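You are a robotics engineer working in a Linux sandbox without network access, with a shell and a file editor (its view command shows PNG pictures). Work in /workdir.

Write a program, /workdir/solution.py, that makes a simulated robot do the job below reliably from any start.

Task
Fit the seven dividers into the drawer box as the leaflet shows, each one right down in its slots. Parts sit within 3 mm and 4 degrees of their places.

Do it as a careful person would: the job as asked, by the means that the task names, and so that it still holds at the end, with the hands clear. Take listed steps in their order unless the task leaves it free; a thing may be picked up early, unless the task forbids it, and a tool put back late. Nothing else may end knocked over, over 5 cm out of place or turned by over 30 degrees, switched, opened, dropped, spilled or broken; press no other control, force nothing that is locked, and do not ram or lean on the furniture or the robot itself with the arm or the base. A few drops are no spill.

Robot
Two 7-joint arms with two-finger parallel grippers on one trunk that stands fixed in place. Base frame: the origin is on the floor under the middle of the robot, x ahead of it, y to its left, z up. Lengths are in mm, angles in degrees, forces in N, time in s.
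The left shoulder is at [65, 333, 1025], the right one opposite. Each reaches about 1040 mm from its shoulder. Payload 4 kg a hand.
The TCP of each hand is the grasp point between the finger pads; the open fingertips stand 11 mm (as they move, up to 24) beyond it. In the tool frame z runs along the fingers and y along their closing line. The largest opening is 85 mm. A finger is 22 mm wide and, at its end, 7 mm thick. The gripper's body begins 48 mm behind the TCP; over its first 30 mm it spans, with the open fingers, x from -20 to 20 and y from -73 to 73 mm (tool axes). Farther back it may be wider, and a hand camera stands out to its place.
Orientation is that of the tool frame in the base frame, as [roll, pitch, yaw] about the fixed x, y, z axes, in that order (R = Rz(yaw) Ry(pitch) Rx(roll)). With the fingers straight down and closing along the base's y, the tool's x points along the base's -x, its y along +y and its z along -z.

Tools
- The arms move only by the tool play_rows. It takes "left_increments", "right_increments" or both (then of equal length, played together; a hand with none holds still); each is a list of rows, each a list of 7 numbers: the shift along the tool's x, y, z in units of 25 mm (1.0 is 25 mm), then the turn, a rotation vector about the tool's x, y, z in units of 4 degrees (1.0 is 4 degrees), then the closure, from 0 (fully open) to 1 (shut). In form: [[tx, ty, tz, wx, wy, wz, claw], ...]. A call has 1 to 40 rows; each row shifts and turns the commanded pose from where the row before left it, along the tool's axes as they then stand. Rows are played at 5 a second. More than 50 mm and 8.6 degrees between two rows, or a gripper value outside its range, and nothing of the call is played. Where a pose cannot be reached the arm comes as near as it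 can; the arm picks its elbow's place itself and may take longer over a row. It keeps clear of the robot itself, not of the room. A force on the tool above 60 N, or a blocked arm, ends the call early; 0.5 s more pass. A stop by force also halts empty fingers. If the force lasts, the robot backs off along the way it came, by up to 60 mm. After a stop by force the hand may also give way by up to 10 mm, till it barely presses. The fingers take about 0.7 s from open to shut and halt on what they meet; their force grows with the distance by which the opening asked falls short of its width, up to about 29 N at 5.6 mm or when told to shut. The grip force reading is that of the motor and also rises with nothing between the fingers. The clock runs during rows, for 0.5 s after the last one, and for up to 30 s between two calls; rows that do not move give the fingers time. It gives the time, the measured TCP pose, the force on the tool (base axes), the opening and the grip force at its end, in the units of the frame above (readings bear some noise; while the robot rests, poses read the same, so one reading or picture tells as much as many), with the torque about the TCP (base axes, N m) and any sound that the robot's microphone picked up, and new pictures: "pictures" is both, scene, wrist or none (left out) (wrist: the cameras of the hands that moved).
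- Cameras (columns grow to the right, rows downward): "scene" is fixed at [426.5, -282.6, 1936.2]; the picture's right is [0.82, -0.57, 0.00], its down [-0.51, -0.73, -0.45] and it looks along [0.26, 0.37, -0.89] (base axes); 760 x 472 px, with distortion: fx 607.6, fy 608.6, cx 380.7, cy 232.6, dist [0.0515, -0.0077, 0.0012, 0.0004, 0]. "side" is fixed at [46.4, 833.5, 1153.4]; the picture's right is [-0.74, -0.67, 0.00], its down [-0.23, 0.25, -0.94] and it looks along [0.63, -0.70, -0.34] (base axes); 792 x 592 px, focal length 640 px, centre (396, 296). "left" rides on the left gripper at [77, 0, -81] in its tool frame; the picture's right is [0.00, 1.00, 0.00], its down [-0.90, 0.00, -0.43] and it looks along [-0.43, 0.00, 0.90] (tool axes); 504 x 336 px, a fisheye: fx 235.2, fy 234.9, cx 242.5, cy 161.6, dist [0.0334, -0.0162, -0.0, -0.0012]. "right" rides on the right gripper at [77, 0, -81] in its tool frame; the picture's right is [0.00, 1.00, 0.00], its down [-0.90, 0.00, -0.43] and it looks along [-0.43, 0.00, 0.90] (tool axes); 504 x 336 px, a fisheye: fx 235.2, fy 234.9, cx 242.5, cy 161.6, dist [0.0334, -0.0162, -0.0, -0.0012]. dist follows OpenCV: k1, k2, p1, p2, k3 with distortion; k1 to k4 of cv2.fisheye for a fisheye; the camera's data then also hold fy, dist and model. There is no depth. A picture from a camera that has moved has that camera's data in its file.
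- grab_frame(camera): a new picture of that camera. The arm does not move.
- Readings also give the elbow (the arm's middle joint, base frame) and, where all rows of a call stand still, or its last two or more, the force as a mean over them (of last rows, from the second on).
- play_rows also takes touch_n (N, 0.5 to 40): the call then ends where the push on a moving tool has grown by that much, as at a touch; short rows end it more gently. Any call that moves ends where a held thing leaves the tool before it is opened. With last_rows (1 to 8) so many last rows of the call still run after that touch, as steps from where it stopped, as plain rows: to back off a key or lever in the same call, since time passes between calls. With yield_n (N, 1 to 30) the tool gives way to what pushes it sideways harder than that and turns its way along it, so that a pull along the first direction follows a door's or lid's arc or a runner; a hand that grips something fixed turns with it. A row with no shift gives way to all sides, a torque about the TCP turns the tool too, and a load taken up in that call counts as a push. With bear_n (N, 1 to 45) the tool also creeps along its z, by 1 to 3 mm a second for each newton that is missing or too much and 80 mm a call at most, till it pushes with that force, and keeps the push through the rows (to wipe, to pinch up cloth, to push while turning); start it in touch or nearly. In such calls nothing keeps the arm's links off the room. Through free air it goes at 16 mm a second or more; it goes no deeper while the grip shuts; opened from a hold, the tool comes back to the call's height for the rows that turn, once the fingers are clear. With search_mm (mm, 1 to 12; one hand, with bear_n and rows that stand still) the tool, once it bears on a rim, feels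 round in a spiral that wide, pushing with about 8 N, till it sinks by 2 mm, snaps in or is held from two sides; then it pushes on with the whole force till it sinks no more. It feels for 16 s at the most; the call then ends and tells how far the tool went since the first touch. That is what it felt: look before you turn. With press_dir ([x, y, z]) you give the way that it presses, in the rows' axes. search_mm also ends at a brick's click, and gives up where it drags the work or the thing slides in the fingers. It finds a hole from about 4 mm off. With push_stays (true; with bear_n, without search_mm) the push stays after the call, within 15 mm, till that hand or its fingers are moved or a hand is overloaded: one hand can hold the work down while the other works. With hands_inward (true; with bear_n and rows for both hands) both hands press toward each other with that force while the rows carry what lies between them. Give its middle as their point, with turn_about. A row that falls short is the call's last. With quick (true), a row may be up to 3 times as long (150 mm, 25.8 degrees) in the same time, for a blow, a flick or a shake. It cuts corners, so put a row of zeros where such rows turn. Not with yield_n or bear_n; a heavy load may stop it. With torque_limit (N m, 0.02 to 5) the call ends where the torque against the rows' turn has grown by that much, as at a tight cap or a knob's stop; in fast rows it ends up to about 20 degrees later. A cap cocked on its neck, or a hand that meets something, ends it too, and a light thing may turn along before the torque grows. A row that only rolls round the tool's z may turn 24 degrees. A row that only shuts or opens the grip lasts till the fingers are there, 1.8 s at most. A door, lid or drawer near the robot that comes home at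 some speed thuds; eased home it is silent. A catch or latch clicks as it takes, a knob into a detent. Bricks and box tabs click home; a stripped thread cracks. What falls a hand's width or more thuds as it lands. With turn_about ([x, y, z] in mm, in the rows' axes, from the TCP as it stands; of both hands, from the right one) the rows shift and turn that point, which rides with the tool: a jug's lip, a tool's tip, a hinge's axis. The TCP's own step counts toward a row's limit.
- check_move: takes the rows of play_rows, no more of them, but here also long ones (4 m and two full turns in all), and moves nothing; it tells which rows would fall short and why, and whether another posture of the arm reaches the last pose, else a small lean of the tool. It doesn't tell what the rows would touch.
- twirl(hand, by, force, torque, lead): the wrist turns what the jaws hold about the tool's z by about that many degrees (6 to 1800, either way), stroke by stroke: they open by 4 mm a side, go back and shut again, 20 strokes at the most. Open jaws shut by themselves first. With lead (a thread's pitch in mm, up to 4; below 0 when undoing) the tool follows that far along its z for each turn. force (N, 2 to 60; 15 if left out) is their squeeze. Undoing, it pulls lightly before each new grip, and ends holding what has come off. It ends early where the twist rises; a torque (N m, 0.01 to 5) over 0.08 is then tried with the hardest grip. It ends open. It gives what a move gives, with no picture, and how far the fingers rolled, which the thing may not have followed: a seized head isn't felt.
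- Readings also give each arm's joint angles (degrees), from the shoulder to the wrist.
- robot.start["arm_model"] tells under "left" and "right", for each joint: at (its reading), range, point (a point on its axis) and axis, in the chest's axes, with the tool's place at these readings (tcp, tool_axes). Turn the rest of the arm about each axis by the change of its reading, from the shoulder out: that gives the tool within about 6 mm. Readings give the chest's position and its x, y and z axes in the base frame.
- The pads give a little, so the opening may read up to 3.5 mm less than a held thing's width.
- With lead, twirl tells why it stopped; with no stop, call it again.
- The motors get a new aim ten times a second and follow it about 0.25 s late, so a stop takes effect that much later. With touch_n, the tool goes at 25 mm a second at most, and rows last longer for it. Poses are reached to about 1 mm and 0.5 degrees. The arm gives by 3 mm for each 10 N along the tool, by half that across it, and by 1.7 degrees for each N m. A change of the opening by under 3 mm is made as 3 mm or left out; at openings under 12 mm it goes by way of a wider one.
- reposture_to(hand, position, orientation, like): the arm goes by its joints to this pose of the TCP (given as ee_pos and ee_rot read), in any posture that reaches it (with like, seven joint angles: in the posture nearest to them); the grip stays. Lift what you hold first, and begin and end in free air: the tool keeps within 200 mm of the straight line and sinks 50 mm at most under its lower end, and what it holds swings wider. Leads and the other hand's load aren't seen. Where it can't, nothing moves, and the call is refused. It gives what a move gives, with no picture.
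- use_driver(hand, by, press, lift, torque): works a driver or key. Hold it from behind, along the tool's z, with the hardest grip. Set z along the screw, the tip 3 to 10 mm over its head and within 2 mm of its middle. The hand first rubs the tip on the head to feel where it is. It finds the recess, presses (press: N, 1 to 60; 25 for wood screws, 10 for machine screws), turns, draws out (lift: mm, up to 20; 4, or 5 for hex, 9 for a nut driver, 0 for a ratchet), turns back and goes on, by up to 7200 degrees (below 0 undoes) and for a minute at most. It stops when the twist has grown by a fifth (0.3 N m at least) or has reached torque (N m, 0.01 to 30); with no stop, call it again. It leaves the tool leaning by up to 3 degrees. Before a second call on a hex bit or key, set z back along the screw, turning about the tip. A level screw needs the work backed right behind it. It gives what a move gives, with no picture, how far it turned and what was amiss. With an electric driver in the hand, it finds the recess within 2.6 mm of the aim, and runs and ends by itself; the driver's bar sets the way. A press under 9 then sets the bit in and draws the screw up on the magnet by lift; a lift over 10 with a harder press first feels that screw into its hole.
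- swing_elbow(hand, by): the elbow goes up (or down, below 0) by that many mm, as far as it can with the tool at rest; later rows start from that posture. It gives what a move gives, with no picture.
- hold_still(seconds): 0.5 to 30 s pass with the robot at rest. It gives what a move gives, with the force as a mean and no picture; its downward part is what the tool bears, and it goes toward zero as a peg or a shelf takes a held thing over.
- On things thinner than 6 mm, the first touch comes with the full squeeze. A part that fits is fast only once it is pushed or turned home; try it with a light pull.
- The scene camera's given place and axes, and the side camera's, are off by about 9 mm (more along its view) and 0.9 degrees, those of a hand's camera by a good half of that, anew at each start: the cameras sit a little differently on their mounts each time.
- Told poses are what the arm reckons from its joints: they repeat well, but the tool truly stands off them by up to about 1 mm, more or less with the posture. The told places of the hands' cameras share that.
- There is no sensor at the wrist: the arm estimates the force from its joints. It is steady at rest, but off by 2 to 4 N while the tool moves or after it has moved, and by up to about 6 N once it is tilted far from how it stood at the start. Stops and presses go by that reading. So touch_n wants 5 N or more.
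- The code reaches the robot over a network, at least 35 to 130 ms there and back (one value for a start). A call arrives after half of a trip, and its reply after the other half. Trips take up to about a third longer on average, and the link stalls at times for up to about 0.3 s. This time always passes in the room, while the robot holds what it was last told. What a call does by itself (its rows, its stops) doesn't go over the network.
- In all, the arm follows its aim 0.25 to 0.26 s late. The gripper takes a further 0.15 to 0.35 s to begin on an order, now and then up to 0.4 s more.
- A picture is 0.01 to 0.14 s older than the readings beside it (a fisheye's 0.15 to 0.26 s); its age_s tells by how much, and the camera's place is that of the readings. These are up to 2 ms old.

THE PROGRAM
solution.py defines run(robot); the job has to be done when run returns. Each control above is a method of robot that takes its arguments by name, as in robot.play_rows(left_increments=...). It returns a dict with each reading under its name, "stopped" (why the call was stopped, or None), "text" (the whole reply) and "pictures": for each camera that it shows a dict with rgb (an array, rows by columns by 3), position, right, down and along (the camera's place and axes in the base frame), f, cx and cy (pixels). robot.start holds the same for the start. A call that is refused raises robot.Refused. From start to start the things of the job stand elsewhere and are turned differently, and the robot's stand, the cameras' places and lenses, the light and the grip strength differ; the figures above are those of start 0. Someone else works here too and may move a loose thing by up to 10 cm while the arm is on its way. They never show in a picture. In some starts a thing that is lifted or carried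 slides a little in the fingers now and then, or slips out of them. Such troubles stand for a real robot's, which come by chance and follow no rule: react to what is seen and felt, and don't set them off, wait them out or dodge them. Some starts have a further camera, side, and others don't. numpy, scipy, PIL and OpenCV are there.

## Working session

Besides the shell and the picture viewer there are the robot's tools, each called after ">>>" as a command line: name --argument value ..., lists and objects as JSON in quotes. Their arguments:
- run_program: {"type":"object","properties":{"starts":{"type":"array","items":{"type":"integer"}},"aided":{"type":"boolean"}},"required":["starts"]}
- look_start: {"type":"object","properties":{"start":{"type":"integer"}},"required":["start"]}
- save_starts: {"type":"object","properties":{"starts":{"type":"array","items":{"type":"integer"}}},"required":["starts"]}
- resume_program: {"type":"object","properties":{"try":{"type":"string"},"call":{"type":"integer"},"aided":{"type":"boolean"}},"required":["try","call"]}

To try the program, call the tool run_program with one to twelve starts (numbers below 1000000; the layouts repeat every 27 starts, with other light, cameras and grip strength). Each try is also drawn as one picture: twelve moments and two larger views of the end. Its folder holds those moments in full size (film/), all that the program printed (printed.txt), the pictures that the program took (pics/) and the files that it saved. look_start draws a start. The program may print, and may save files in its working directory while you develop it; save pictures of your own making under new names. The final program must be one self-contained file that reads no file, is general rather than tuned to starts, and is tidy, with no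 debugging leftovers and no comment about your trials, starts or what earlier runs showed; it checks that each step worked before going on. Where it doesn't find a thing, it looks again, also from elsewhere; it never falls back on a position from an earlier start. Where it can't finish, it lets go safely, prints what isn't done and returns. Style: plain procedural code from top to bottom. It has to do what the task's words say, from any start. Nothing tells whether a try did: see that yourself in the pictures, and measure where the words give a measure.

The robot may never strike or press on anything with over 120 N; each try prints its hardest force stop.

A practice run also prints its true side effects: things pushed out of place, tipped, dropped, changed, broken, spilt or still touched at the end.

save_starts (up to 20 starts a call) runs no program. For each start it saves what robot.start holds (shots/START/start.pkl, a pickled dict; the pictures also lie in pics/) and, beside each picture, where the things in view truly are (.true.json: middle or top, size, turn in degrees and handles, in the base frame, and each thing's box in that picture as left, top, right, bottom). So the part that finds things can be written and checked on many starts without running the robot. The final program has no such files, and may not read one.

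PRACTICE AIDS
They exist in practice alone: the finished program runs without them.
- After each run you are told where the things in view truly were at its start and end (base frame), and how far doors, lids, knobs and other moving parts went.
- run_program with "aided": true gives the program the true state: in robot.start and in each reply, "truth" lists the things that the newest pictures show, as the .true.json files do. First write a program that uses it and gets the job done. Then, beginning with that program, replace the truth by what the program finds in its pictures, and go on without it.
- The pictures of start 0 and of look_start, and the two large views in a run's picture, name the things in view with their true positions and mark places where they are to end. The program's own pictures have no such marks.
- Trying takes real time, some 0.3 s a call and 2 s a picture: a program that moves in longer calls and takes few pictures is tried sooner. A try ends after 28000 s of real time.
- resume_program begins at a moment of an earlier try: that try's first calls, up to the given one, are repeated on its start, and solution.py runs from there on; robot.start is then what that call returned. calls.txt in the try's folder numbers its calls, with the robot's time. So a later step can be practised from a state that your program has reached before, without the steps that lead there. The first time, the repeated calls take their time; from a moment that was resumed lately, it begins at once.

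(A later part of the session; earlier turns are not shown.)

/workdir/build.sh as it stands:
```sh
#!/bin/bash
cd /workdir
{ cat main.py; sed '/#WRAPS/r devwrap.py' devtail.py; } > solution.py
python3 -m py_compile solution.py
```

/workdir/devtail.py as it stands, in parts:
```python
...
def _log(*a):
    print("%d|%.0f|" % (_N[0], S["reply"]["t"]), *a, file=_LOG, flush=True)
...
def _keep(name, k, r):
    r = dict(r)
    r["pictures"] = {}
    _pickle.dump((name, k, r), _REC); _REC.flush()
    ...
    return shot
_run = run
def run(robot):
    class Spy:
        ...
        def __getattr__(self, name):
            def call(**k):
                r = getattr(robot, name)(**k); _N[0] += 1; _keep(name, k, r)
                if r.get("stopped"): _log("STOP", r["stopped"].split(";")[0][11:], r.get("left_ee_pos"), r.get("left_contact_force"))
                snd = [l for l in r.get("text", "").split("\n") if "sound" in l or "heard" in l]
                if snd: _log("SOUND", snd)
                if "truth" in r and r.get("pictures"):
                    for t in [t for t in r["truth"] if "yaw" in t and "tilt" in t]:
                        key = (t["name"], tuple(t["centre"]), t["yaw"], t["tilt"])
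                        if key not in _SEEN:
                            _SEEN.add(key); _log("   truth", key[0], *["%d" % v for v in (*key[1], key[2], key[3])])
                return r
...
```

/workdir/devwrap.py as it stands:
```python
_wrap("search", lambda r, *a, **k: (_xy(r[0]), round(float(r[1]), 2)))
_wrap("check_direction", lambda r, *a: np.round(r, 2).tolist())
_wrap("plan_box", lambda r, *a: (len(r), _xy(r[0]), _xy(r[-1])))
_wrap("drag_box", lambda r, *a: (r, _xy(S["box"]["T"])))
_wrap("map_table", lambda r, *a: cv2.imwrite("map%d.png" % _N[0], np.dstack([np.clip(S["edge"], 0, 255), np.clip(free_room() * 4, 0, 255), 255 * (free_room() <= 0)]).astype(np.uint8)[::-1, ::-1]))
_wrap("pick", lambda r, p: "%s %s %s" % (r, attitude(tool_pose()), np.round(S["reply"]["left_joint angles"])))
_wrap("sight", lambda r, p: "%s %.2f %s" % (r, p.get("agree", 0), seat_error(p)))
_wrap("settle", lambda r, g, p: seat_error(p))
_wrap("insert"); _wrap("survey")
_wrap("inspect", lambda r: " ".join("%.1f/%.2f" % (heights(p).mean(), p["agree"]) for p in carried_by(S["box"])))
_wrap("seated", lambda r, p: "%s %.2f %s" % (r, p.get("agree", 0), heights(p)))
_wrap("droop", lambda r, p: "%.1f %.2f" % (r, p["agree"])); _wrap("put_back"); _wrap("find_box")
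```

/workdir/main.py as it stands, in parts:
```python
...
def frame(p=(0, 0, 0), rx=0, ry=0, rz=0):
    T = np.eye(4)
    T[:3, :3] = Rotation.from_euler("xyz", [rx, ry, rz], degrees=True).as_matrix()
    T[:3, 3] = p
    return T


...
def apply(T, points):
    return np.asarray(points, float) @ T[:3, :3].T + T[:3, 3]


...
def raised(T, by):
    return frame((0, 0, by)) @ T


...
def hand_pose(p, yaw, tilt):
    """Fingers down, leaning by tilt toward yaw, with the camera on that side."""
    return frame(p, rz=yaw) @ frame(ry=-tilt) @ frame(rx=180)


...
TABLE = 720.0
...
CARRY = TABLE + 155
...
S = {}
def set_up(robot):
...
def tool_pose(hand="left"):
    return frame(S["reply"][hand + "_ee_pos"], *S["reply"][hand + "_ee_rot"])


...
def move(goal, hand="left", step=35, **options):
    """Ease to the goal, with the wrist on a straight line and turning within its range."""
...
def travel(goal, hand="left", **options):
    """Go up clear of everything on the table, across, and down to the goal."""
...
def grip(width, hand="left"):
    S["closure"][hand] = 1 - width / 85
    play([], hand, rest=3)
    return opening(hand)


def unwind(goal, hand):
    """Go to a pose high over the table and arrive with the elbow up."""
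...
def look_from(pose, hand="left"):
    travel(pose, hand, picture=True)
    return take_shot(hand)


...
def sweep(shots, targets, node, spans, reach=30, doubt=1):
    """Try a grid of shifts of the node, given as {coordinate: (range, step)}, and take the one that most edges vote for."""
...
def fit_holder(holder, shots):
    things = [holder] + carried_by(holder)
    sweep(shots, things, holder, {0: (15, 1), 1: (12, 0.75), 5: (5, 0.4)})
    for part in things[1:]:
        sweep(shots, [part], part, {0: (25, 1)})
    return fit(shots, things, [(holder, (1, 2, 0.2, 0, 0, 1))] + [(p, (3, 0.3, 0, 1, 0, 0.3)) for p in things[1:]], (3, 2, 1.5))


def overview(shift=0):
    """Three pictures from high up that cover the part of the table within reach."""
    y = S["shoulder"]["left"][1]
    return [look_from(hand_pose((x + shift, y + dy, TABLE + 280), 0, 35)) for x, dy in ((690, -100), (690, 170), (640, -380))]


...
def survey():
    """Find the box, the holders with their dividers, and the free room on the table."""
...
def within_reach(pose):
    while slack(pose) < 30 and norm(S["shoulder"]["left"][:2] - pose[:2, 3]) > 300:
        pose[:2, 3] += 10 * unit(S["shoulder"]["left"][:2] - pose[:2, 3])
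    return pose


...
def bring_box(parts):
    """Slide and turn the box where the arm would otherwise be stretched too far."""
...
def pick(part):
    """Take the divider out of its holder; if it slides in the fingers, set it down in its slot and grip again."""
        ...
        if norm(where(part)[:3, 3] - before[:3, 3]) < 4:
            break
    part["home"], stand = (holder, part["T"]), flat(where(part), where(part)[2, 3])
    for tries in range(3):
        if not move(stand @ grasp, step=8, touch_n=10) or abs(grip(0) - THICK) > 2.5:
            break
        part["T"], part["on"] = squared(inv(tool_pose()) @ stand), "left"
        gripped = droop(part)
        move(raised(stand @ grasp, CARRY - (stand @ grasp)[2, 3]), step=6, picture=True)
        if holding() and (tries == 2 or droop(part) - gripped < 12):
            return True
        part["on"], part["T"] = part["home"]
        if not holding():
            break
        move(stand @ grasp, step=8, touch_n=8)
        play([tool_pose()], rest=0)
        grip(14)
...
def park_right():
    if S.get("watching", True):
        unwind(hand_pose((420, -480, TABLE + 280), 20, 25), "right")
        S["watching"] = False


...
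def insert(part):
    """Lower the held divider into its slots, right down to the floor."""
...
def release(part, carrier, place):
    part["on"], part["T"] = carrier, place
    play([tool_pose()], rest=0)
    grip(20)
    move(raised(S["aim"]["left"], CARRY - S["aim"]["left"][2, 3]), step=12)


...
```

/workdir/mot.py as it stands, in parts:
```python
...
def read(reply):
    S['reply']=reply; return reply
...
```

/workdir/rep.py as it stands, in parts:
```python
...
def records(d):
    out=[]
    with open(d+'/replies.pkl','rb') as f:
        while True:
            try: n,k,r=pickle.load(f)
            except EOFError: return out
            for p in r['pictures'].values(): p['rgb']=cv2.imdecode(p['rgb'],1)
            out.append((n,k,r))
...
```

View /workdir/runs/015_start19/fit063.jpg

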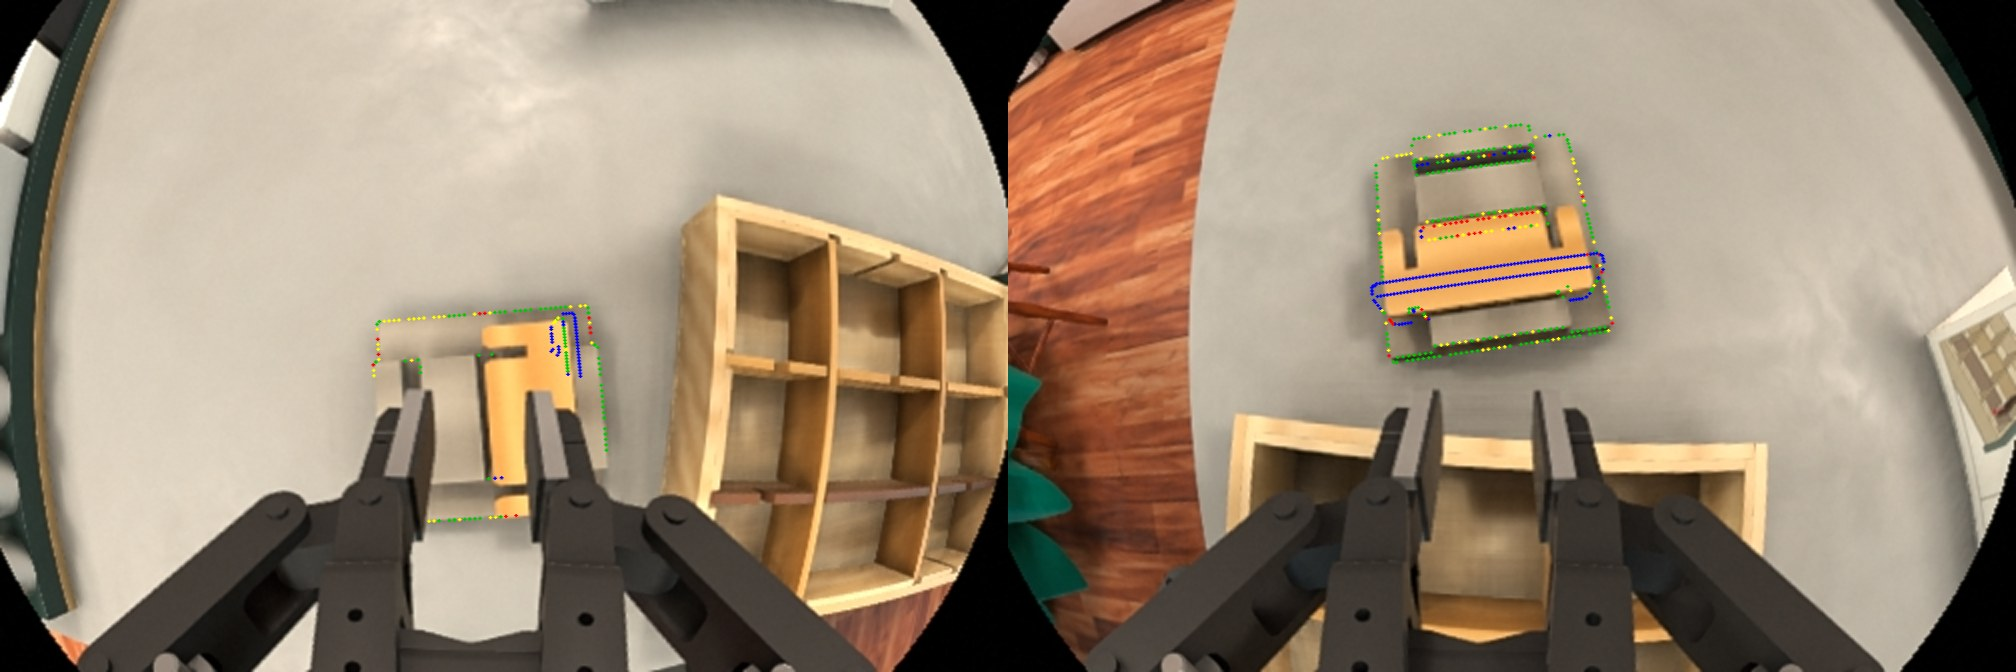

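```bash
cd /workdir
python3 - <<'E'
import rep, numpy as np, json
R=rep.records('runs/015_start19')
for t in R[140][2]['truth']: print(json.dumps(t)[:420])
st=R[0][2]
print(st['arm_model']['left']['range'], st['arm_model']['right']['range'])
print(R[138][2]['text'][:900])
import cv2; print(cv2.__version__)
E
grep -E "droop" runs/015_start19/log.txt | tail -3; nproc; cat kin.py
```

```text
{"name": "drawer box", "centre": [660.0, 250.0, 760.0], "size": [366.0, 270.0, 80.0], "yaw": -103.0, "tilt": 0, "foot_top_z": [720.0, 800.0]}
{"name": "dark long divider", "centre": [621.0, 281.0, 749.0], "size": [309.0, 6.0, 47.0], "yaw": -103.0, "tilt": 0, "foot_top_z": [726.0, 773.0]}
{"name": "light long divider", "centre": [694.0, 264.0, 749.0], "size": [309.0, 6.0, 47.0], "yaw": -103.0, "tilt": 0, "foot_top_z": [726.0, 773.0]}
{"name": "cross divider", "centre": [682.0, 344.0, 749.0], "size": [229.0, 6.0, 47.0], "yaw": -13.0, "tilt": 0, "foot_top_z": [726.0, 773.0]}
{"name": "cross divider", "centre": [654.0, 227.0, 749.0], "size": [229.0, 6.0, 47.0], "yaw": -13.0, "tilt": 0, "foot_top_z": [726.0, 773.0]}
{"name": "bridge divider", "centre": [709.0, 519.0, 749.0], "size": [105.0, 6.0, 47.0], "yaw": -1.0, "tilt": 90, "foot_top_z": [746.0, 752.0]}
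{"name": "dark short divider", "centre": [744.0, -121.0, 755.0], "size": [84.0, 6.0, 47.0], "yaw": 18.0, "tilt": 0, "foot_top_z": [732.0, 779.0]}
{"name": "light short divider", "centre": [718.0, -41.0, 755.0], "size": [99.0, 6.0, 47.0], "yaw": 18.0, "tilt": 0, "foot_top_z": [732.0, 779.0]}
{"name": "wide divider holder", "centre": [724.0, -61.0, 733.0], "size": [168.0, 120.0, 26.0], "yaw": -72.0, "tilt": 0, "foot_top_z": [720.0, 746.0]}
{"name": "narrow divider holder", "centre": [713.0, 541.0, 733.0], "size": [126.0, 120.0, 26.0], "yaw": -91.0, "tilt": 0, "foot_top_z": [720.0, 746.0]}
[[-175.0, 175.0], [-126.0, 126.0], [-175.0, 175.0], [2.0, 145.0], [-175.0, 175.0], [-117.0, 117.0], [-175.0, 175.0]] [[-175.0, 175.0], [-126.0, 126.0], [-175.0, 175.0], [2.0, 145.0], [-175.0, 175.0], [-117.0, 117.0], [-175.0, 175.0]]
t: 406.3
left_ee_pos: [692.0, 473.0, 874.1]
left_ee_rot: [-179.4, -24.7, -8.3]
left_contact_force: [1.2, 2.5, -2.5]
left_wrist_torque: [-0.39, -0.04, -0.05]
left_gripper_width: 0.0
left_gripper_force: 29.0
left_joint angles: [-26.0, 42.0, -14.2, 85.3, -0.7, 30.8, 26.0]
left_elbow: [310.1, 457.9, 1337.9]
right_ee_pos: [419.8, -479.9, 1000.6]
right_ee_rot: [-179.7, -25.0, 19.9]
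right_contact_force: [-2.6, -0.3, -0.7]
right_wrist_torque: [0.05, -0.43, -0.16]
right_gripper_width: 85.2
right_gripper_force: 0.0
right_joint angles: [-68.1, 7.1, -31.3, 115.1, -23.7, 47.7, 71.8]
right_elbow: [72.1, -378.0, 1443.0]
left joints allow a turn about the tool's z of: [190.0, -250.0]
chest position: [0.0, -0.1, 1024.8]
chest axes: [[1.0, 0.0, 0.0], [0.0, 1.0, -0.0001], [0.0, 0.0001, 1.0]]
heard: thud
stopped in row 5 (left hand): the held thing left the tool; the commanded pose is now the measured one
4.12.0
114|346| droop second cross divider 7.1 0.94
136|398| droop bridge divider 8.5 0.96
137|405| droop bridge divider 8.7 1.00
2
import numpy as np
from scipy.spatial.transform import Rotation as Rot
def rod(k,a):
    K=np.array([[0,-k[2],k[1]],[k[2],0,-k[0]],[-k[1],k[0],0]])
    return np.eye(3)+np.sin(a)*K+(1-np.cos(a))*K@K
def arm_of(start,h):
    m=start['arm_model'][h]; ax=np.array(m['axis']); ax/=np.linalg.norm(ax,axis=1)[:,None]
    return dict(at=np.array(m['at']),lim=np.array(m['range']),pt=np.array(m['point'])+start['chest position'],ax=ax,tcp=np.array(m['tcp'])+start['chest position'],R=np.array(m['tool_axes']).T)
def fk(A,q):
    R=np.eye(3); t=np.zeros(3); P=[];W=[]
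    for i in range(7):
        P.append(R@A['pt'][i]+t); W.append(R@A['ax'][i])
        r=rod(A['ax'][i],np.radians(q[i]-A['at'][i]))
        t=t+R@(A['pt'][i]-r@A['pt'][i]); R=R@r
    p=R@A['tcp']+t; P=np.array(P); W=np.array(W)
    return p,R@A['R'],np.vstack([np.cross(W,p-P).T,W.T*300]),P
def ik(A,p,R,q,n=100,margin=3):
    q=np.array(q,float)
    for i in range(n):
        p1,R1,J,P=fk(A,q)
        e=np.r_[p-p1,300*Rot.from_matrix(R@R1.T).as_rotvec()]
        if np.linalg.norm(e)<0.2: break
        d=np.degrees(J.T@np.linalg.solve(J@J.T+100*np.eye(6),e)); d*=min(1,15/abs(d).max())
        q=np.clip(q+d,A['lim'][:,0]+margin,A['lim'][:,1]-margin)
    return q,np.linalg.norm(e)
```

```bash
cd /workdir && cp main.py v/main_ctx2.py && python3 - <<'E'
s=open('main.py').read()
s=s.replace("move(raised(stand @ grasp, CARRY - (stand @ grasp)[2, 3]), step=6, picture=True)","move(raised(stand @ grasp, CARRY - (stand @ grasp)[2, 3]), step=15, picture=True)")
s=s.replace("sweep(shots, [part], part, {0: (25, 1)})","sweep(shots, [part], part, {0: (45, 1)}, reach=60)")
open('main.py','w').write(s)
s=open('devtail.py').read()
s=s.replace('''                r = getattr(robot, name)(**k); _N[0] += 1; _keep(name, k, r)
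''','''                cut = _inject(k) if name == "play_rows" else None
                r = getattr(robot, name)(**k); _N[0] += 1; _keep(name, k, r)
                if cut:
                    _log("INJECTED drop", r[cut + "_ee_pos"])
                    r = robot.play_rows(**{cut + "_increments": [[0, 0, 0, 0, 0, 0, 1.0]] * 4}); _N[0] += 1; _keep(name, k, r)
                    r = dict(r, stopped="stopped in row 0: injected")
''')
s=s.replace('''_run = run
''','''_FAULT = {"rows": None, "hand": "left"}
def _inject(k):
    hand = _FAULT["hand"]; rows = k.get(hand + "_increments")
    if _FAULT["rows"] is None or not rows or not any(p["on"] == hand for p in S["parts"]) or rows[0][6] < 0.99: return None
    n = _FAULT["rows"]
    if n >= len(rows):
        _FAULT["rows"] -= len(rows); return None
    k[hand + "_increments"] = (rows[:n] + [r[:6] + [0.8] for r in (rows[n:] + [[0] * 7] * 4)[:4]])[:40]
    k.pop("touch_n", None); _FAULT["rows"] = None
    return hand
#EXTRA
_run = run
''')
open('devtail.py','w').write(s)
open('build.sh','w').write('''#!/bin/bash
# build.sh [extra.py]
cd /workdir
{ cat main.py; sed -e '/#WRAPS/r devwrap.py' -e "/#EXTRA/r ${1:-/dev/null}" devtail.py; } > solution.py
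python3 -m py_compile solution.py
''')
E
cat > x_data.py <<'E'
def close_views(c):
    poses = [hand_pose(apply(frame((c[0], c[1], TABLE), rz=yaw), (-back, 0, 165)), yaw, tilt) for yaw, back, tilt in ((-75, 125, 35), (0, 125, 35), (0, 10, 10), (75, 125, 35))]
    return [look_from(within_reach(p)) for p in poses]
def run(robot):
    set_up(robot); rng = np.random.default_rng(int(abs(robot.start["left_ee_pos"][0] * 10 + robot.start["right_ee_pos"][1] * 1000)))
    park_right(); unwind(hand_pose((600, 300, TABLE + 300), 0, 20), "left")
    survey(); bring_box(S["parts"]); first = rng.integers(0, 6)
    for n, part in enumerate(S["parts"]):
        park_right()
        if n < first:
            if not ((pick(part) or pick(part)) and insert(part)): return
            release(part, S["box"], part["seat"]); continue
        if n > first + 2: break
        _FAULT["rows"] = int(rng.integers(5, 36)); _log("ARMED", part["name"], _FAULT["rows"])
        ok = pick(part) and insert(part)
        if _FAULT["rows"] is not None: return
        part["on"], part["T"] = None, None
        c = tool_pose()[:3, 3]; grip(85); travel(raised(S["aim"]["left"], 5)); park_right()
        close_views(c)
        _log("TRUTH", part["name"], [(t["centre"], t["yaw"], t["tilt"], t["foot_top_z"]) for t in S["reply"]["truth"] if t["name"] in part["name"]])
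        overview()
E
./build.sh x_data.py
```

```text
(no output)
```

>>> run_program --starts '[15,16,18,21,22,23,24,26,0,1,3,6]' --aided true

```text
start 15: the program ran to its end; ended at 308 s after 94 calls; force stops 0; side effects: none; picture: runs/016_start15/film.png
truly, at the start (base frame, mm): drawer box middle [738.0, 246.0, 760.0], turned -81.0 degrees; dark long divider middle [724.0, 531.0, 755.0], turned -5.0 degrees; light long divider middle [727.0, 573.0, 755.0], turned -5.0 degrees; cross divider middle [719.0, -25.0, 755.0], turned 9.0 degrees; cross divider middle [732.0, -108.0, 755.0], turned 9.0 degrees; bridge divider middle [731.0, 615.0, 755.0], turned -5.0 degrees; dark short divider middle [738.0, -149.0, 755.0], turned 9.0 degrees; light short divider middle [725.0, -66.0, 755.0], turned 9.0 degrees; wide divider holder middle [728.0, -87.0, 733.0], turned -81.0 degrees
truly, at the end (base frame, mm): drawer box middle [738.0, 245.0, 760.0], turned -81.0 degrees; dark long divider middle [727.0, 523.0, 749.0], turned 2.0 degrees; light long divider middle [765.0, 271.0, 749.0], turned -81.0 degrees; cross divider middle [706.0, -42.0, 749.0], turned 9.0 degrees; cross divider middle [742.0, 222.0, 749.0], turned 9.0 degrees; bridge divider middle [731.0, 616.0, 755.0], turned -5.0 degrees; dark short divider middle [738.0, -149.0, 755.0], turned 9.0 degrees; light short divider middle [726.0, -69.0, 756.0], turned 9.0 degrees; wide divider holder middle [728.0, -87.0, 733.0], turned -81.0 degrees

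start 16: the program ran to its end; ended at 521 s after 178 calls; force stops 0; side effects: none; picture: runs/016_start16/film.png
truly, at the start (base frame, mm): drawer box middle [735.0, 207.0, 760.0], turned -167.0 degrees; dark long divider middle [719.0, 502.0, 755.0], turned -11.0 degrees; light long divider middle [726.0, 543.0, 755.0], turned -11.0 degrees; cross divider middle [723.0, -29.0, 755.0], turned -8.0 degrees; cross divider middle [712.0, -112.0, 755.0], turned -8.0 degrees; bridge divider middle [734.0, 584.0, 755.0], turned -11.0 degrees; dark short divider middle [706.0, -154.0, 755.0], turned -8.0 degrees; light short divider middle [718.0, -71.0, 755.0], turned -8.0 degrees; narrow divider holder middle [726.0, 543.0, 733.0], turned -101.0 degrees; wide divider holder middle [715.0, -91.0, 733.0], turned -98.0 degrees
truly, at the end (base frame, mm): drawer box middle [656.0, 231.0, 760.0], turned -113.0 degrees; dark long divider middle [623.0, 268.0, 749.0], turned -113.0 degrees; light long divider middle [692.0, 239.0, 749.0], turned -113.0 degrees; cross divider middle [694.0, 319.0, 749.0], turned -23.0 degrees; cross divider middle [646.0, 209.0, 749.0], turned -23.0 degrees; bridge divider middle [736.0, 584.0, 755.0], turned -10.0 degrees; dark short divider middle [704.0, -154.0, 755.0], turned -8.0 degrees; light short divider middle [715.0, 160.0, 778.0], turned -23.0 degrees; wide divider holder middle [715.0, -91.0, 733.0], turned -98.0 degrees

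start 18: the program ran to its end; ended at 520 s after 187 calls; force stops 0; side effects: none; picture: runs/016_start18/film.png
truly, at the start (base frame, mm): drawer box middle [716.0, 229.0, 760.0], turned -89.0 degrees; dark long divider middle [745.0, 494.0, 755.0], turned -4.0 degrees; light long divider middle [748.0, 536.0, 755.0], turned -4.0 degrees; cross divider middle [751.0, -15.0, 755.0], turned -18.0 degrees; cross divider middle [725.0, -95.0, 755.0], turned -18.0 degrees; bridge divider middle [751.0, 578.0, 755.0], turned -4.0 degrees; dark short divider middle [712.0, -135.0, 755.0], turned -18.0 degrees; light short divider middle [738.0, -55.0, 755.0], turned -18.0 degrees
truly, at the end (base frame, mm): drawer box middle [717.0, 229.0, 760.0], turned -89.0 degrees; dark long divider middle [671.0, 250.0, 749.0], turned -89.0 degrees; light long divider middle [747.0, 251.0, 749.0], turned -89.0 degrees; cross divider middle [716.0, 325.0, 749.0], turned 1.0 degrees; cross divider middle [717.0, 205.0, 749.0], turned 1.0 degrees; bridge divider middle [707.0, 365.0, 749.0], turned 1.0 degrees; dark short divider middle [646.0, 149.0, 749.0], turned 1.0 degrees; light short divider middle [781.0, 266.0, 749.0], turned 1.0 degrees; wide divider holder middle [732.0, -75.0, 733.0], turned -108.0 degrees
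truly, parts that move: pizza box inner wall turns from 90 (shut) to 0 (open) degrees: 0 at the start, 0 to 0 on the way, 0 at the end

start 21: the program ran to its end; ended at 549 s after 190 calls; force stops 0; side effects: none; picture: runs/016_start21/film.png
truly, at the start (base frame, mm): drawer box middle [768.0, 242.0, 760.0], turned -101.0 degrees; dark long divider middle [740.0, 525.0, 755.0], turned 12.0 degrees; light long divider middle [731.0, 566.0, 755.0], turned 12.0 degrees; cross divider middle [699.0, -35.0, 755.0], turned -21.0 degrees; cross divider middle [669.0, -113.0, 755.0], turned -21.0 degrees; bridge divider middle [722.0, 607.0, 755.0], turned 12.0 degrees; dark short divider middle [654.0, -153.0, 755.0], turned -21.0 degrees; light short divider middle [684.0, -74.0, 755.0], turned -21.0 degrees; wide divider holder middle [676.0, -94.0, 733.0], turned -111.0 degrees
truly, at the end (base frame, mm): drawer box middle [727.0, 288.0, 760.0], turned -82.0 degrees; dark long divider middle [680.0, 303.0, 749.0], turned -82.0 degrees; light long divider middle [754.0, 313.0, 749.0], turned -82.0 degrees; cross divider middle [714.0, 383.0, 750.0], turned 8.0 degrees; cross divider middle [730.0, 264.0, 750.0], turned 8.0 degrees; bridge divider middle [701.0, 422.0, 749.0], turned 8.0 degrees; dark short divider middle [651.0, -152.0, 755.0], turned -20.0 degrees; light short divider middle [786.0, 332.0, 749.0], turned 8.0 degrees; wide divider holder middle [676.0, -94.0, 733.0], turned -111.0 degrees

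start 22: the program ran to its end; ended at 462 s after 161 calls; force stops 0; side effects: none; picture: runs/016_start22/film.png
truly, at the start (base frame, mm): drawer box middle [699.0, 262.0, 760.0], turned -87.0 degrees; dark long divider middle [720.0, 506.0, 755.0], turned -12.0 degrees; light long divider middle [729.0, 547.0, 755.0], turned -12.0 degrees; cross divider middle [706.0, -21.0, 755.0], turned -8.0 degrees; cross divider middle [694.0, -104.0, 755.0], turned -8.0 degrees; bridge divider middle [738.0, 588.0, 755.0], turned -12.0 degrees; dark short divider middle [688.0, -146.0, 755.0], turned -8.0 degrees; light short divider middle [700.0, -63.0, 755.0], turned -8.0 degrees; wide divider holder middle [697.0, -84.0, 733.0], turned -98.0 degrees
truly, at the end (base frame, mm): drawer box middle [699.0, 261.0, 760.0], turned -87.0 degrees; dark long divider middle [653.0, 279.0, 749.0], turned -87.0 degrees; light long divider middle [727.0, 283.0, 749.0], turned -87.0 degrees; cross divider middle [693.0, 357.0, 749.0], turned 3.0 degrees; cross divider middle [694.0, -105.0, 755.0], turned -8.0 degrees; bridge divider middle [686.0, 419.0, 796.0], turned 2.0 degrees; dark short divider middle [688.0, -146.0, 755.0], turned -8.0 degrees; light short divider middle [708.0, -8.0, 769.0], turned -5.0 degrees; wide divider holder middle [697.0, -84.0, 733.0], turned -98.0 degrees

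start 23: the program ran to its end; ended at 379 s after 121 calls; force stops 0; side effects: none; picture: runs/016_start23/film.png
truly, at the start (base frame, mm): drawer box middle [698.0, 226.0, 760.0], turned -98.0 degrees; dark long divider middle [718.0, 518.0, 755.0], turned 1.0 degrees; light long divider middle [718.0, 560.0, 755.0], turned 1.0 degrees; cross divider middle [743.0, -19.0, 755.0], turned -1.0 degrees; cross divider middle [742.0, -103.0, 755.0], turned -1.0 degrees; bridge divider middle [717.0, 602.0, 755.0], turned 1.0 degrees; dark short divider middle [741.0, -145.0, 755.0], turned -1.0 degrees; light short divider middle [742.0, -61.0, 755.0], turned -1.0 degrees; wide divider holder middle [742.0, -82.0, 733.0], turned -91.0 degrees; narrow divider holder middle [718.0, 560.0, 733.0], turned -89.0 degrees
truly, at the end (base frame, mm): drawer box middle [698.0, 226.0, 760.0], turned -98.0 degrees; dark long divider middle [655.0, 253.0, 749.0], turned -98.0 degrees; light long divider middle [730.0, 243.0, 749.0], turned -98.0 degrees; cross divider middle [712.0, 300.0, 779.0], turned -9.0 degrees; cross divider middle [742.0, -103.0, 755.0], turned -1.0 degrees; bridge divider middle [690.0, 603.0, 755.0], turned 1.0 degrees; dark short divider middle [741.0, -145.0, 755.0], turned -1.0 degrees; light short divider middle [742.0, -61.0, 755.0], turned -1.0 degrees; wide divider holder middle [742.0, -82.0, 733.0], turned -91.0 degrees

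start 24: the program ran to its end; ended at 101 s after 26 calls; force stops 0; side effects: none; picture: runs/016_start24/film.png
truly, at the start (base frame, mm): drawer box middle [742.0, 259.0, 760.0], turned -82.0 degrees; dark long divider middle [739.0, 518.0, 755.0], turned 5.0 degrees; light long divider middle [735.0, 560.0, 755.0], turned 5.0 degrees; cross divider middle [693.0, 0.0, 755.0], turned 1.0 degrees; cross divider middle [694.0, -84.0, 755.0], turned 1.0 degrees; bridge divider middle [731.0, 602.0, 755.0], turned 5.0 degrees; dark short divider middle [695.0, -126.0, 755.0], turned 1.0 degrees; light short divider middle [694.0, -42.0, 755.0], turned 1.0 degrees; wide divider holder middle [694.0, -63.0, 733.0], turned -89.0 degrees
truly, at the end (base frame, mm): drawer box middle [742.0, 259.0, 760.0], turned -82.0 degrees; dark long divider middle [739.0, 518.0, 755.0], turned 5.0 degrees; light long divider middle [735.0, 560.0, 755.0], turned 5.0 degrees; cross divider middle [693.0, 0.0, 755.0], turned 1.0 degrees; cross divider middle [694.0, -84.0, 755.0], turned 1.0 degrees; bridge divider middle [731.0, 602.0, 755.0], turned 5.0 degrees; dark short divider middle [695.0, -126.0, 755.0], turned 1.0 degrees; light short divider middle [694.0, -42.0, 755.0], turned 1.0 degrees; narrow divider holder middle [735.0, 560.0, 733.0], turned -85.0 degrees

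start 26: the program ran to its end; ended at 465 s after 151 calls; force stops 0; side effects: none; picture: runs/016_start26/film.png
truly, at the start (base frame, mm): drawer box middle [764.0, 230.0, 760.0], turned -176.0 degrees; dark long divider middle [726.0, 516.0, 755.0], turned 0.0 degrees; light long divider middle [726.0, 558.0, 755.0], turned 0.0 degrees; cross divider middle [656.0, 2.0, 755.0], turned -2.0 degrees; cross divider middle [654.0, -82.0, 755.0], turned -2.0 degrees; bridge divider middle [726.0, 600.0, 755.0], turned 0.0 degrees; dark short divider middle [652.0, -124.0, 755.0], turned -2.0 degrees; light short divider middle [655.0, -40.0, 755.0], turned -2.0 degrees; wide divider holder middle [654.0, -61.0, 733.0], turned -92.0 degrees; narrow divider holder middle [726.0, 558.0, 733.0], turned -90.0 degrees
truly, at the end (base frame, mm): drawer box middle [680.0, 240.0, 760.0], turned -101.0 degrees; dark long divider middle [640.0, 269.0, 749.0], turned -101.0 degrees; light long divider middle [714.0, 255.0, 749.0], turned -101.0 degrees; cross divider middle [699.0, 334.0, 749.0], turned -11.0 degrees; cross divider middle [656.0, 52.0, 729.0], turned -9.0 degrees; bridge divider middle [729.0, 600.0, 755.0], turned -1.0 degrees; dark short divider middle [652.0, -124.0, 755.0], turned -2.0 degrees; light short divider middle [656.0, -43.0, 756.0], turned -2.0 degrees; wide divider holder middle [654.0, -62.0, 733.0], turned -92.0 degrees

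start 0: the program ran to its end; ended at 441 s after 141 calls; force stops 0; side effects: none; picture: runs/016_start0/film.png
truly, at the start (base frame, mm): drawer box middle [741.0, 253.0, 760.0], turned -147.0 degrees; dark long divider middle [730.0, 510.0, 755.0], turned -6.0 degrees; light long divider middle [734.0, 552.0, 755.0], turned -6.0 degrees; cross divider middle [735.0, -33.0, 755.0], turned 8.0 degrees; cross divider middle [747.0, -116.0, 755.0], turned 8.0 degrees; bridge divider middle [738.0, 594.0, 755.0], turned -6.0 degrees; dark short divider middle [753.0, -157.0, 755.0], turned 8.0 degrees; light short divider middle [741.0, -74.0, 755.0], turned 8.0 degrees
truly, at the end (base frame, mm): drawer box middle [663.0, 235.0, 760.0], turned -107.0 degrees; dark long divider middle [626.0, 268.0, 749.0], turned -107.0 degrees; light long divider middle [697.0, 246.0, 749.0], turned -107.0 degrees; cross divider middle [699.0, 299.0, 798.0], turned -15.0 degrees; cross divider middle [655.0, 212.0, 749.0], turned -17.0 degrees; bridge divider middle [695.0, 367.0, 750.0], turned -17.0 degrees; dark short divider middle [753.0, -158.0, 755.0], turned 8.0 degrees; light short divider middle [741.0, -74.0, 755.0], turned 8.0 degrees; wide divider holder middle [744.0, -95.0, 733.0], turned -82.0 degrees

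start 1: the program ran to its end; ended at 494 s after 175 calls; force stops 0; side effects: none; picture: runs/016_start1/film.png
truly, at the start (base frame, mm): drawer box middle [710.0, 261.0, 760.0], turned -93.0 degrees; dark long divider middle [757.0, 505.0, 755.0], turned 8.0 degrees; light long divider middle [751.0, 547.0, 755.0], turned 8.0 degrees; cross divider middle [708.0, -6.0, 755.0], turned -5.0 degrees; cross divider middle [701.0, -90.0, 755.0], turned -5.0 degrees; bridge divider middle [745.0, 588.0, 755.0], turned 8.0 degrees; dark short divider middle [698.0, -131.0, 755.0], turned -5.0 degrees; light short divider middle [705.0, -48.0, 755.0], turned -5.0 degrees; narrow divider holder middle [751.0, 547.0, 733.0], turned -82.0 degrees; wide divider holder middle [703.0, -69.0, 733.0], turned -95.0 degrees
truly, at the end (base frame, mm): drawer box middle [710.0, 261.0, 760.0], turned -93.0 degrees; dark long divider middle [666.0, 284.0, 749.0], turned -93.0 degrees; light long divider middle [741.0, 280.0, 749.0], turned -93.0 degrees; cross divider middle [716.0, 357.0, 749.0], turned -3.0 degrees; cross divider middle [708.0, 237.0, 749.0], turned -3.0 degrees; bridge divider middle [711.0, 397.0, 749.0], turned -3.0 degrees; dark short divider middle [635.0, 202.0, 756.0], turned 1.0 degrees; light short divider middle [711.0, -21.0, 769.0], turned -2.0 degrees; wide divider holder middle [703.0, -69.0, 733.0], turned -95.0 degrees

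start 3: the program ran to its end; ended at 405 s after 148 calls; force stops 0; side effects: none; picture: runs/016_start3/film.png
truly, at the start (base frame, mm): drawer box middle [742.0, 245.0, 760.0], turned -75.0 degrees; dark long divider middle [746.0, 499.0, 755.0], turned -3.0 degrees; light long divider middle [749.0, 541.0, 755.0], turned -3.0 degrees; cross divider middle [695.0, -28.0, 755.0], turned -5.0 degrees; cross divider middle [687.0, -112.0, 755.0], turned -5.0 degrees; bridge divider middle [751.0, 582.0, 755.0], turned -3.0 degrees; dark short divider middle [683.0, -153.0, 755.0], turned -5.0 degrees; light short divider middle [691.0, -70.0, 755.0], turned -5.0 degrees; wide divider holder middle [689.0, -91.0, 733.0], turned -95.0 degrees
truly, at the end (base frame, mm): drawer box middle [742.0, 245.0, 760.0], turned -75.0 degrees; dark long divider middle [694.0, 253.0, 749.0], turned -75.0 degrees; light long divider middle [766.0, 273.0, 749.0], turned -75.0 degrees; cross divider middle [718.0, 337.0, 749.0], turned 15.0 degrees; cross divider middle [748.0, 221.0, 749.0], turned 15.0 degrees; bridge divider middle [701.0, 374.0, 749.0], turned 15.0 degrees; dark short divider middle [683.0, -153.0, 755.0], turned -5.0 degrees; light short divider middle [694.0, -70.0, 755.0], turned -5.0 degrees; wide divider holder middle [689.0, -90.0, 733.0], turned -95.0 degrees

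start 6: the program ran to its end; ended at 356 s after 110 calls; force stops 0; side effects: none; picture: runs/016_start6/film.png
truly, at the start (base frame, mm): drawer box middle [797.0, 228.0, 760.0], turned -173.0 degrees; dark long divider middle [753.0, 519.0, 755.0], turned 1.0 degrees; light long divider middle [752.0, 561.0, 755.0], turned 1.0 degrees; cross divider middle [698.0, 6.0, 755.0], turned -3.0 degrees; cross divider middle [694.0, -78.0, 755.0], turned -3.0 degrees; bridge divider middle [752.0, 603.0, 755.0], turned 1.0 degrees; dark short divider middle [692.0, -120.0, 755.0], turned -3.0 degrees; light short divider middle [696.0, -36.0, 755.0], turned -3.0 degrees; wide divider holder middle [695.0, -57.0, 733.0], turned -93.0 degrees
truly, at the end (base frame, mm): drawer box middle [708.0, 246.0, 760.0], turned -90.0 degrees; dark long divider middle [754.0, 519.0, 755.0], turned 1.0 degrees; light long divider middle [737.0, 267.0, 749.0], turned -90.0 degrees; cross divider middle [679.0, 48.0, 736.0], turned -1.0 degrees; cross divider middle [674.0, 156.0, 798.0], turned 0.0 degrees; bridge divider middle [752.0, 603.0, 755.0], turned 1.0 degrees; dark short divider middle [692.0, -120.0, 755.0], turned -3.0 degrees; light short divider middle [696.0, -36.0, 755.0], turned -3.0 degrees; wide divider holder middle [695.0, -57.0, 733.0], turned -93.0 degrees
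```

```bash
cd /workdir && for d in runs/016_start*; do echo "== $d"; grep -E "ARMED|INJECTED|TRUTH|left the tool|False" $d/log.txt | cut -c1-190; done; tail -12 runs/016_start24/log.txt | cut -c1-220
```

```text
== runs/016_start0
81|252| ARMED first cross divider 26
88|269| INJECTED drop [679.6, 328.9, 876.0]
89|275| insert first cross divider False
95|296| TRUTH first cross divider [([699.0, 299.0, 798.0], -15.0, 1, [772.0, 823.0]), ([747.0, -116.0, 755.0], 8.0, 0, [732.0, 779.0])]
98|310| ARMED second cross divider 34
109|334| INJECTED drop [640.2, 215.9, 843.3]
110|339| insert second cross divider False
121|370| TRUTH second cross divider [([699.0, 299.0, 798.0], -15.0, 1, [772.0, 823.0]), ([655.0, 212.0, 749.0], -17.0, 0, [726.0, 773.0])]
124|384| ARMED bridge divider 20
131|401| INJECTED drop [690.4, 369.1, 875.8]
132|406| insert bridge divider False
138|427| TRUTH bridge divider [([695.0, 367.0, 750.0], -17.0, 2, [726.0, 773.0])]
== runs/016_start1
141|387| ARMED light short divider 13
148|402| INJECTED drop [721.0, 41.1, 875.1]
149|406| insert light short divider False
155|426| TRUTH light short divider [([711.0, -21.0, 769.0], -2.0, 0, [746.0, 793.0])]
158|440| ARMED dark short divider 24
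165|453| INJECTED drop [623.1, 187.2, 875.3]
166|459| insert dark short divider False
172|480| TRUTH dark short divider [([635.0, 202.0, 756.0], 1.0, 90, [726.0, 786.0])]
== runs/016_start15
43|149| ARMED dark long divider 12
50|164| INJECTED drop [724.3, 498.1, 875.2]
51|168| insert dark long divider False
57|188| TRUTH dark long divider [([727.0, 523.0, 749.0], 2.0, 90, [746.0, 752.0])]
60|202| ARMED first cross divider 5
66|212| INJECTED drop [706.6, -26.3, 872.2]
68|218| pick first cross divider False [  8.8   0.  -25.1] [ 49.  57.  32.  56. -12.  52. -38.]
74|239| TRUTH first cross divider [([706.0, -42.0, 749.0], 9.0, 90, [746.0, 752.0]), ([732.0, -108.0, 755.0], 9.0, 0, [732.0, 779.0])]
77|254| ARMED second cross divider 26
84|266| INJECTED drop [726.9, 219.7, 877.1]
85|272| insert second cross divider False
91|294| TRUTH second cross divider [([706.0, -42.0, 749.0], 9.0, 90, [746.0, 752.0]), ([742.0, 222.0, 749.0], 9.0, 0, [726.0, 773.0])]
== runs/016_start16
127|363| ARMED bridge divider 8
133|375| INJECTED drop [729.7, 585.9, 875.1]
135|382| pick bridge divider False [-10.9  -0.1 -24.7] [-33.  52. -13.  64.  -7.  46.  42.]
141|402| TRUTH bridge divider [([736.0, 584.0, 755.0], -10.0, 0, [732.0, 779.0])]
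144|416| ARMED light short divider 21
151|429| INJECTED drop [729.0, 223.9, 875.8]
152|434| insert light short divider False
158|455| TRUTH light short divider [([715.0, 160.0, 778.0], -23.0, 52, [725.0, 832.0])]
161|469| ARMED dark short divider 11
167|479| INJECTED drop [696.3, -152.9, 874.7]
169|486| pick dark short divider False [ -7.8   0.  -29.9] [ 55.  63.  35.  46. -17.  50. -29.]
175|507| TRUTH dark short divider [([704.0, -154.0, 755.0], -8.0, 0, [732.0, 779.0])]
== runs/016_start18
135|373| ARMED light short divider 31
146|398| INJECTED drop [780.8, 266.9, 840.2]
147|404| insert light short divider False
158|436| TRUTH light short divider [([781.0, 266.0, 749.0], 1.0, 0, [726.0, 773.0])]
161|450| ARMED dark short divider 29
172|471| INJECTED drop [635.3, 149.9, 838.3]
173|476| insert dark short divider False
184|506| TRUTH dark short divider [([646.0, 149.0, 749.0], 1.0, 0, [726.0, 773.0])]
== runs/016_start21
147|415| ARMED light short divider 35
158|443| INJECTED drop [786.8, 331.0, 840.3]
159|448| insert light short divider False
170|482| TRUTH light short divider [([786.0, 332.0, 749.0], 8.0, 0, [726.0, 773.0])]
173|496| ARMED dark short divider 11
179|506| INJECTED drop [645.7, -150.0, 874.9]
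181|514| pick dark short divider False [-21.   -0.1 -24.9] [ 50.  55.  18.  57.  -8.  46. -18.]
187|534| TRUTH dark short divider [([651.0, -152.0, 755.0], -20.0, 0, [732.0, 779.0])]
== runs/016_start22
110|297| ARMED second cross divider 11
116|309| INJECTED drop [681.0, -102.6, 874.8]
118|317| pick second cross divider False [ -7.7  -0.1 -24.8] [ 47.  56.  18.  54.  -3.  49. -30.]
124|337| TRUTH second cross divider [([693.0, 357.0, 749.0], 3.0, 0, [726.0, 773.0]), ([694.0, -105.0, 755.0], -8.0, 0, [732.0, 779.0])]
127|352| ARMED bridge divider 19
134|369| INJECTED drop [678.3, 397.1, 876.0]
135|373| insert bridge divider False
141|395| TRUTH bridge divider [([686.0, 419.0, 796.0], 2.0, 0, [773.0, 820.0])]
144|409| ARMED light short divider 15
151|421| INJECTED drop [724.5, 84.8, 875.2]
152|427| insert light short divider False
158|448| TRUTH light short divider [([708.0, -8.0, 769.0], -5.0, 0, [746.0, 793.0])]
== runs/016_start23
70|214| ARMED first cross divider 23
77|230| INJECTED drop [697.9, 319.2, 875.5]
78|236| insert first cross divider False
84|256| TRUTH first cross divider [([712.0, 300.0, 779.0], -9.0, 90, [776.0, 782.0]), ([742.0, -103.0, 755.0], -1.0, 0, [732.0, 779.0])]
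87|270| ARMED second cross divider 9
93|280| INJECTED drop [728.0, -101.7, 875.3]
95|287| pick second cross divider False [ -0.8   0.1 -30. ] [ 54.  64.  43.  46. -25.  53. -28.]
101|308| TRUTH second cross divider [([712.0, 300.0, 779.0], -9.0, 90, [776.0, 782.0]), ([742.0, -103.0, 755.0], -1.0, 0, [732.0, 779.0])]
104|322| ARMED bridge divider 11
110|336| INJECTED drop [711.7, 602.6, 874.8]
112|343| pick bridge divider False [  0.7  -0.1 -25. ] [-22.  48.  12.  71. -30.  42.  47.]
118|365| TRUTH bridge divider [([690.0, 603.0, 755.0], 1.0, 0, [732.0, 779.0])]
== runs/016_start24
23|98| pick light long divider False [  5.2   1.1 -30. ] [-25.  49.  -6.  78.  -8.  24.  24.]
26|101| pick light long divider False [  5.2   1.8 -30.1] [-24.  49.  -5.  78.  -7.  23.  23.]
== runs/016_start26
100|303| ARMED second cross divider 14
107|318| INJECTED drop [650.8, 35.7, 875.8]
108|322| insert second cross divider False
114|343| TRUTH second cross divider [([699.0, 334.0, 749.0], -11.0, 0, [726.0, 773.0]), ([656.0, 52.0, 729.0], -9.0, 105, [720.0, 738.0])]
117|357| ARMED bridge divider 11
123|370| INJECTED drop [720.7, 601.4, 876.4]
125|378| pick bridge divider False [ -0.2   0.1 -24.8] [-24.  49.   8.  69. -25.  43.  43.]
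131|399| TRUTH bridge divider [([729.0, 600.0, 755.0], -1.0, 0, [732.0, 779.0])]
134|413| ARMED light short divider 11
140|423| INJECTED drop [655.3, -40.5, 874.8]
142|430| pick light short divider False [ -1.8   0.1 -25.2] [ 53.  51.  30.  71. -13.  42. -27.]
148|451| TRUTH light short divider [([656.0, -43.0, 756.0], -2.0, 9, [732.0, 779.0])]
== runs/016_start3
134|375| ARMED light short divider 24
147|401| STOP row 7 (left hand): the held thing left the tool [690.2, -69.8, 848.8] [0.5, -1.1, -1.5]
148|405| pick light short divider False [ -5.5   0.1 -25. ] [ 45.  56.  17.  60.  -1.  44. -32.]
== runs/016_start6
59|195| ARMED dark long divider 5
65|208| INJECTED drop [748.5, 518.3, 873.2]
67|214| pick dark long divider False [  0.8  -0.1 -25. ] [-24.  49. -10.  71.   0.  37.  18.]
73|235| TRUTH dark long divider [([754.0, 519.0, 755.0], 1.0, 0, [732.0, 779.0])]
76|249| ARMED first cross divider 15
83|262| INJECTED drop [689.9, 155.1, 874.7]
84|268| insert first cross divider False
90|289| TRUTH first cross divider [([676.0, 79.0, 781.0], 0.0, 20, [719.0, 843.0]), ([694.0, -78.0, 755.0], -3.0, 0, [732.0, 779.0])]
93|303| ARMED second cross divider 20
100|316| INJECTED drop [693.3, 215.0, 874.6]
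101|321| insert second cross divider False
107|342| TRUTH second cross divider [([679.0, 48.0, 736.0], -1.0, 125, [720.0, 752.0]), ([674.0, 156.0, 798.0], 0.0, 1, [772.0, 824.0])]
20|89|   fit#4 holder 0.90 first cross 0.97 second cros 0.94 light short 0.74 dark short  0.98 | [-0.1 -0.  -0.   0.   0.  -0.1] [-0.3  0.1  0.  -0.3  0.  -0. ] [-0.3 -0.5  0.  -1.1  0.   0.1] [-0.2 -0.   0.  -0.5  0.  -
20|89| check_direction first cross divider [0.72, 0.05]
20|89| check_direction second cross divider [1.12, 0.06]
20|89| check_direction light short divider [0.49, 0.04]
20|89| check_direction dark short divider [0.59, 0.04]
20|89| map_table  True
20|89| survey  True
23|98|   fit#5 holder 0.88 light long  0.62 dark long d 0.93 bridge divi 1.00 | [ 0.5  0.3 -0.   0.   0.  -0.4] [ 1.  -0.2 -0.   0.7  0.   0. ] [-0.2  0.1  0.  -0.8 -0.  -0.1] [-1.   0.1  0.  -0.2  0.   0.1]
23|98| pick light long divider False [  5.2   1.1 -30. ] [-25.  49.  -6.  78.  -8.  24.  24.]
26|101|   fit#6 holder 0.88 light long  0.58 dark long d 0.91 bridge divi 1.00 | [-0.  -0.1  0.   0.   0.  -0. ] [-0.8 -0.   0.   0.4 -0.  -0.1] [0.  0.2 0.  0.2 0.  0. ] [ 0.1  0.1  0.  -0.6 -0.   0. ]
26|101| pick light long divider False [  5.2   1.8 -30.1] [-24.  49.  -5.  78.  -7.  23.  23.]
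26|101| end cpu 12
```

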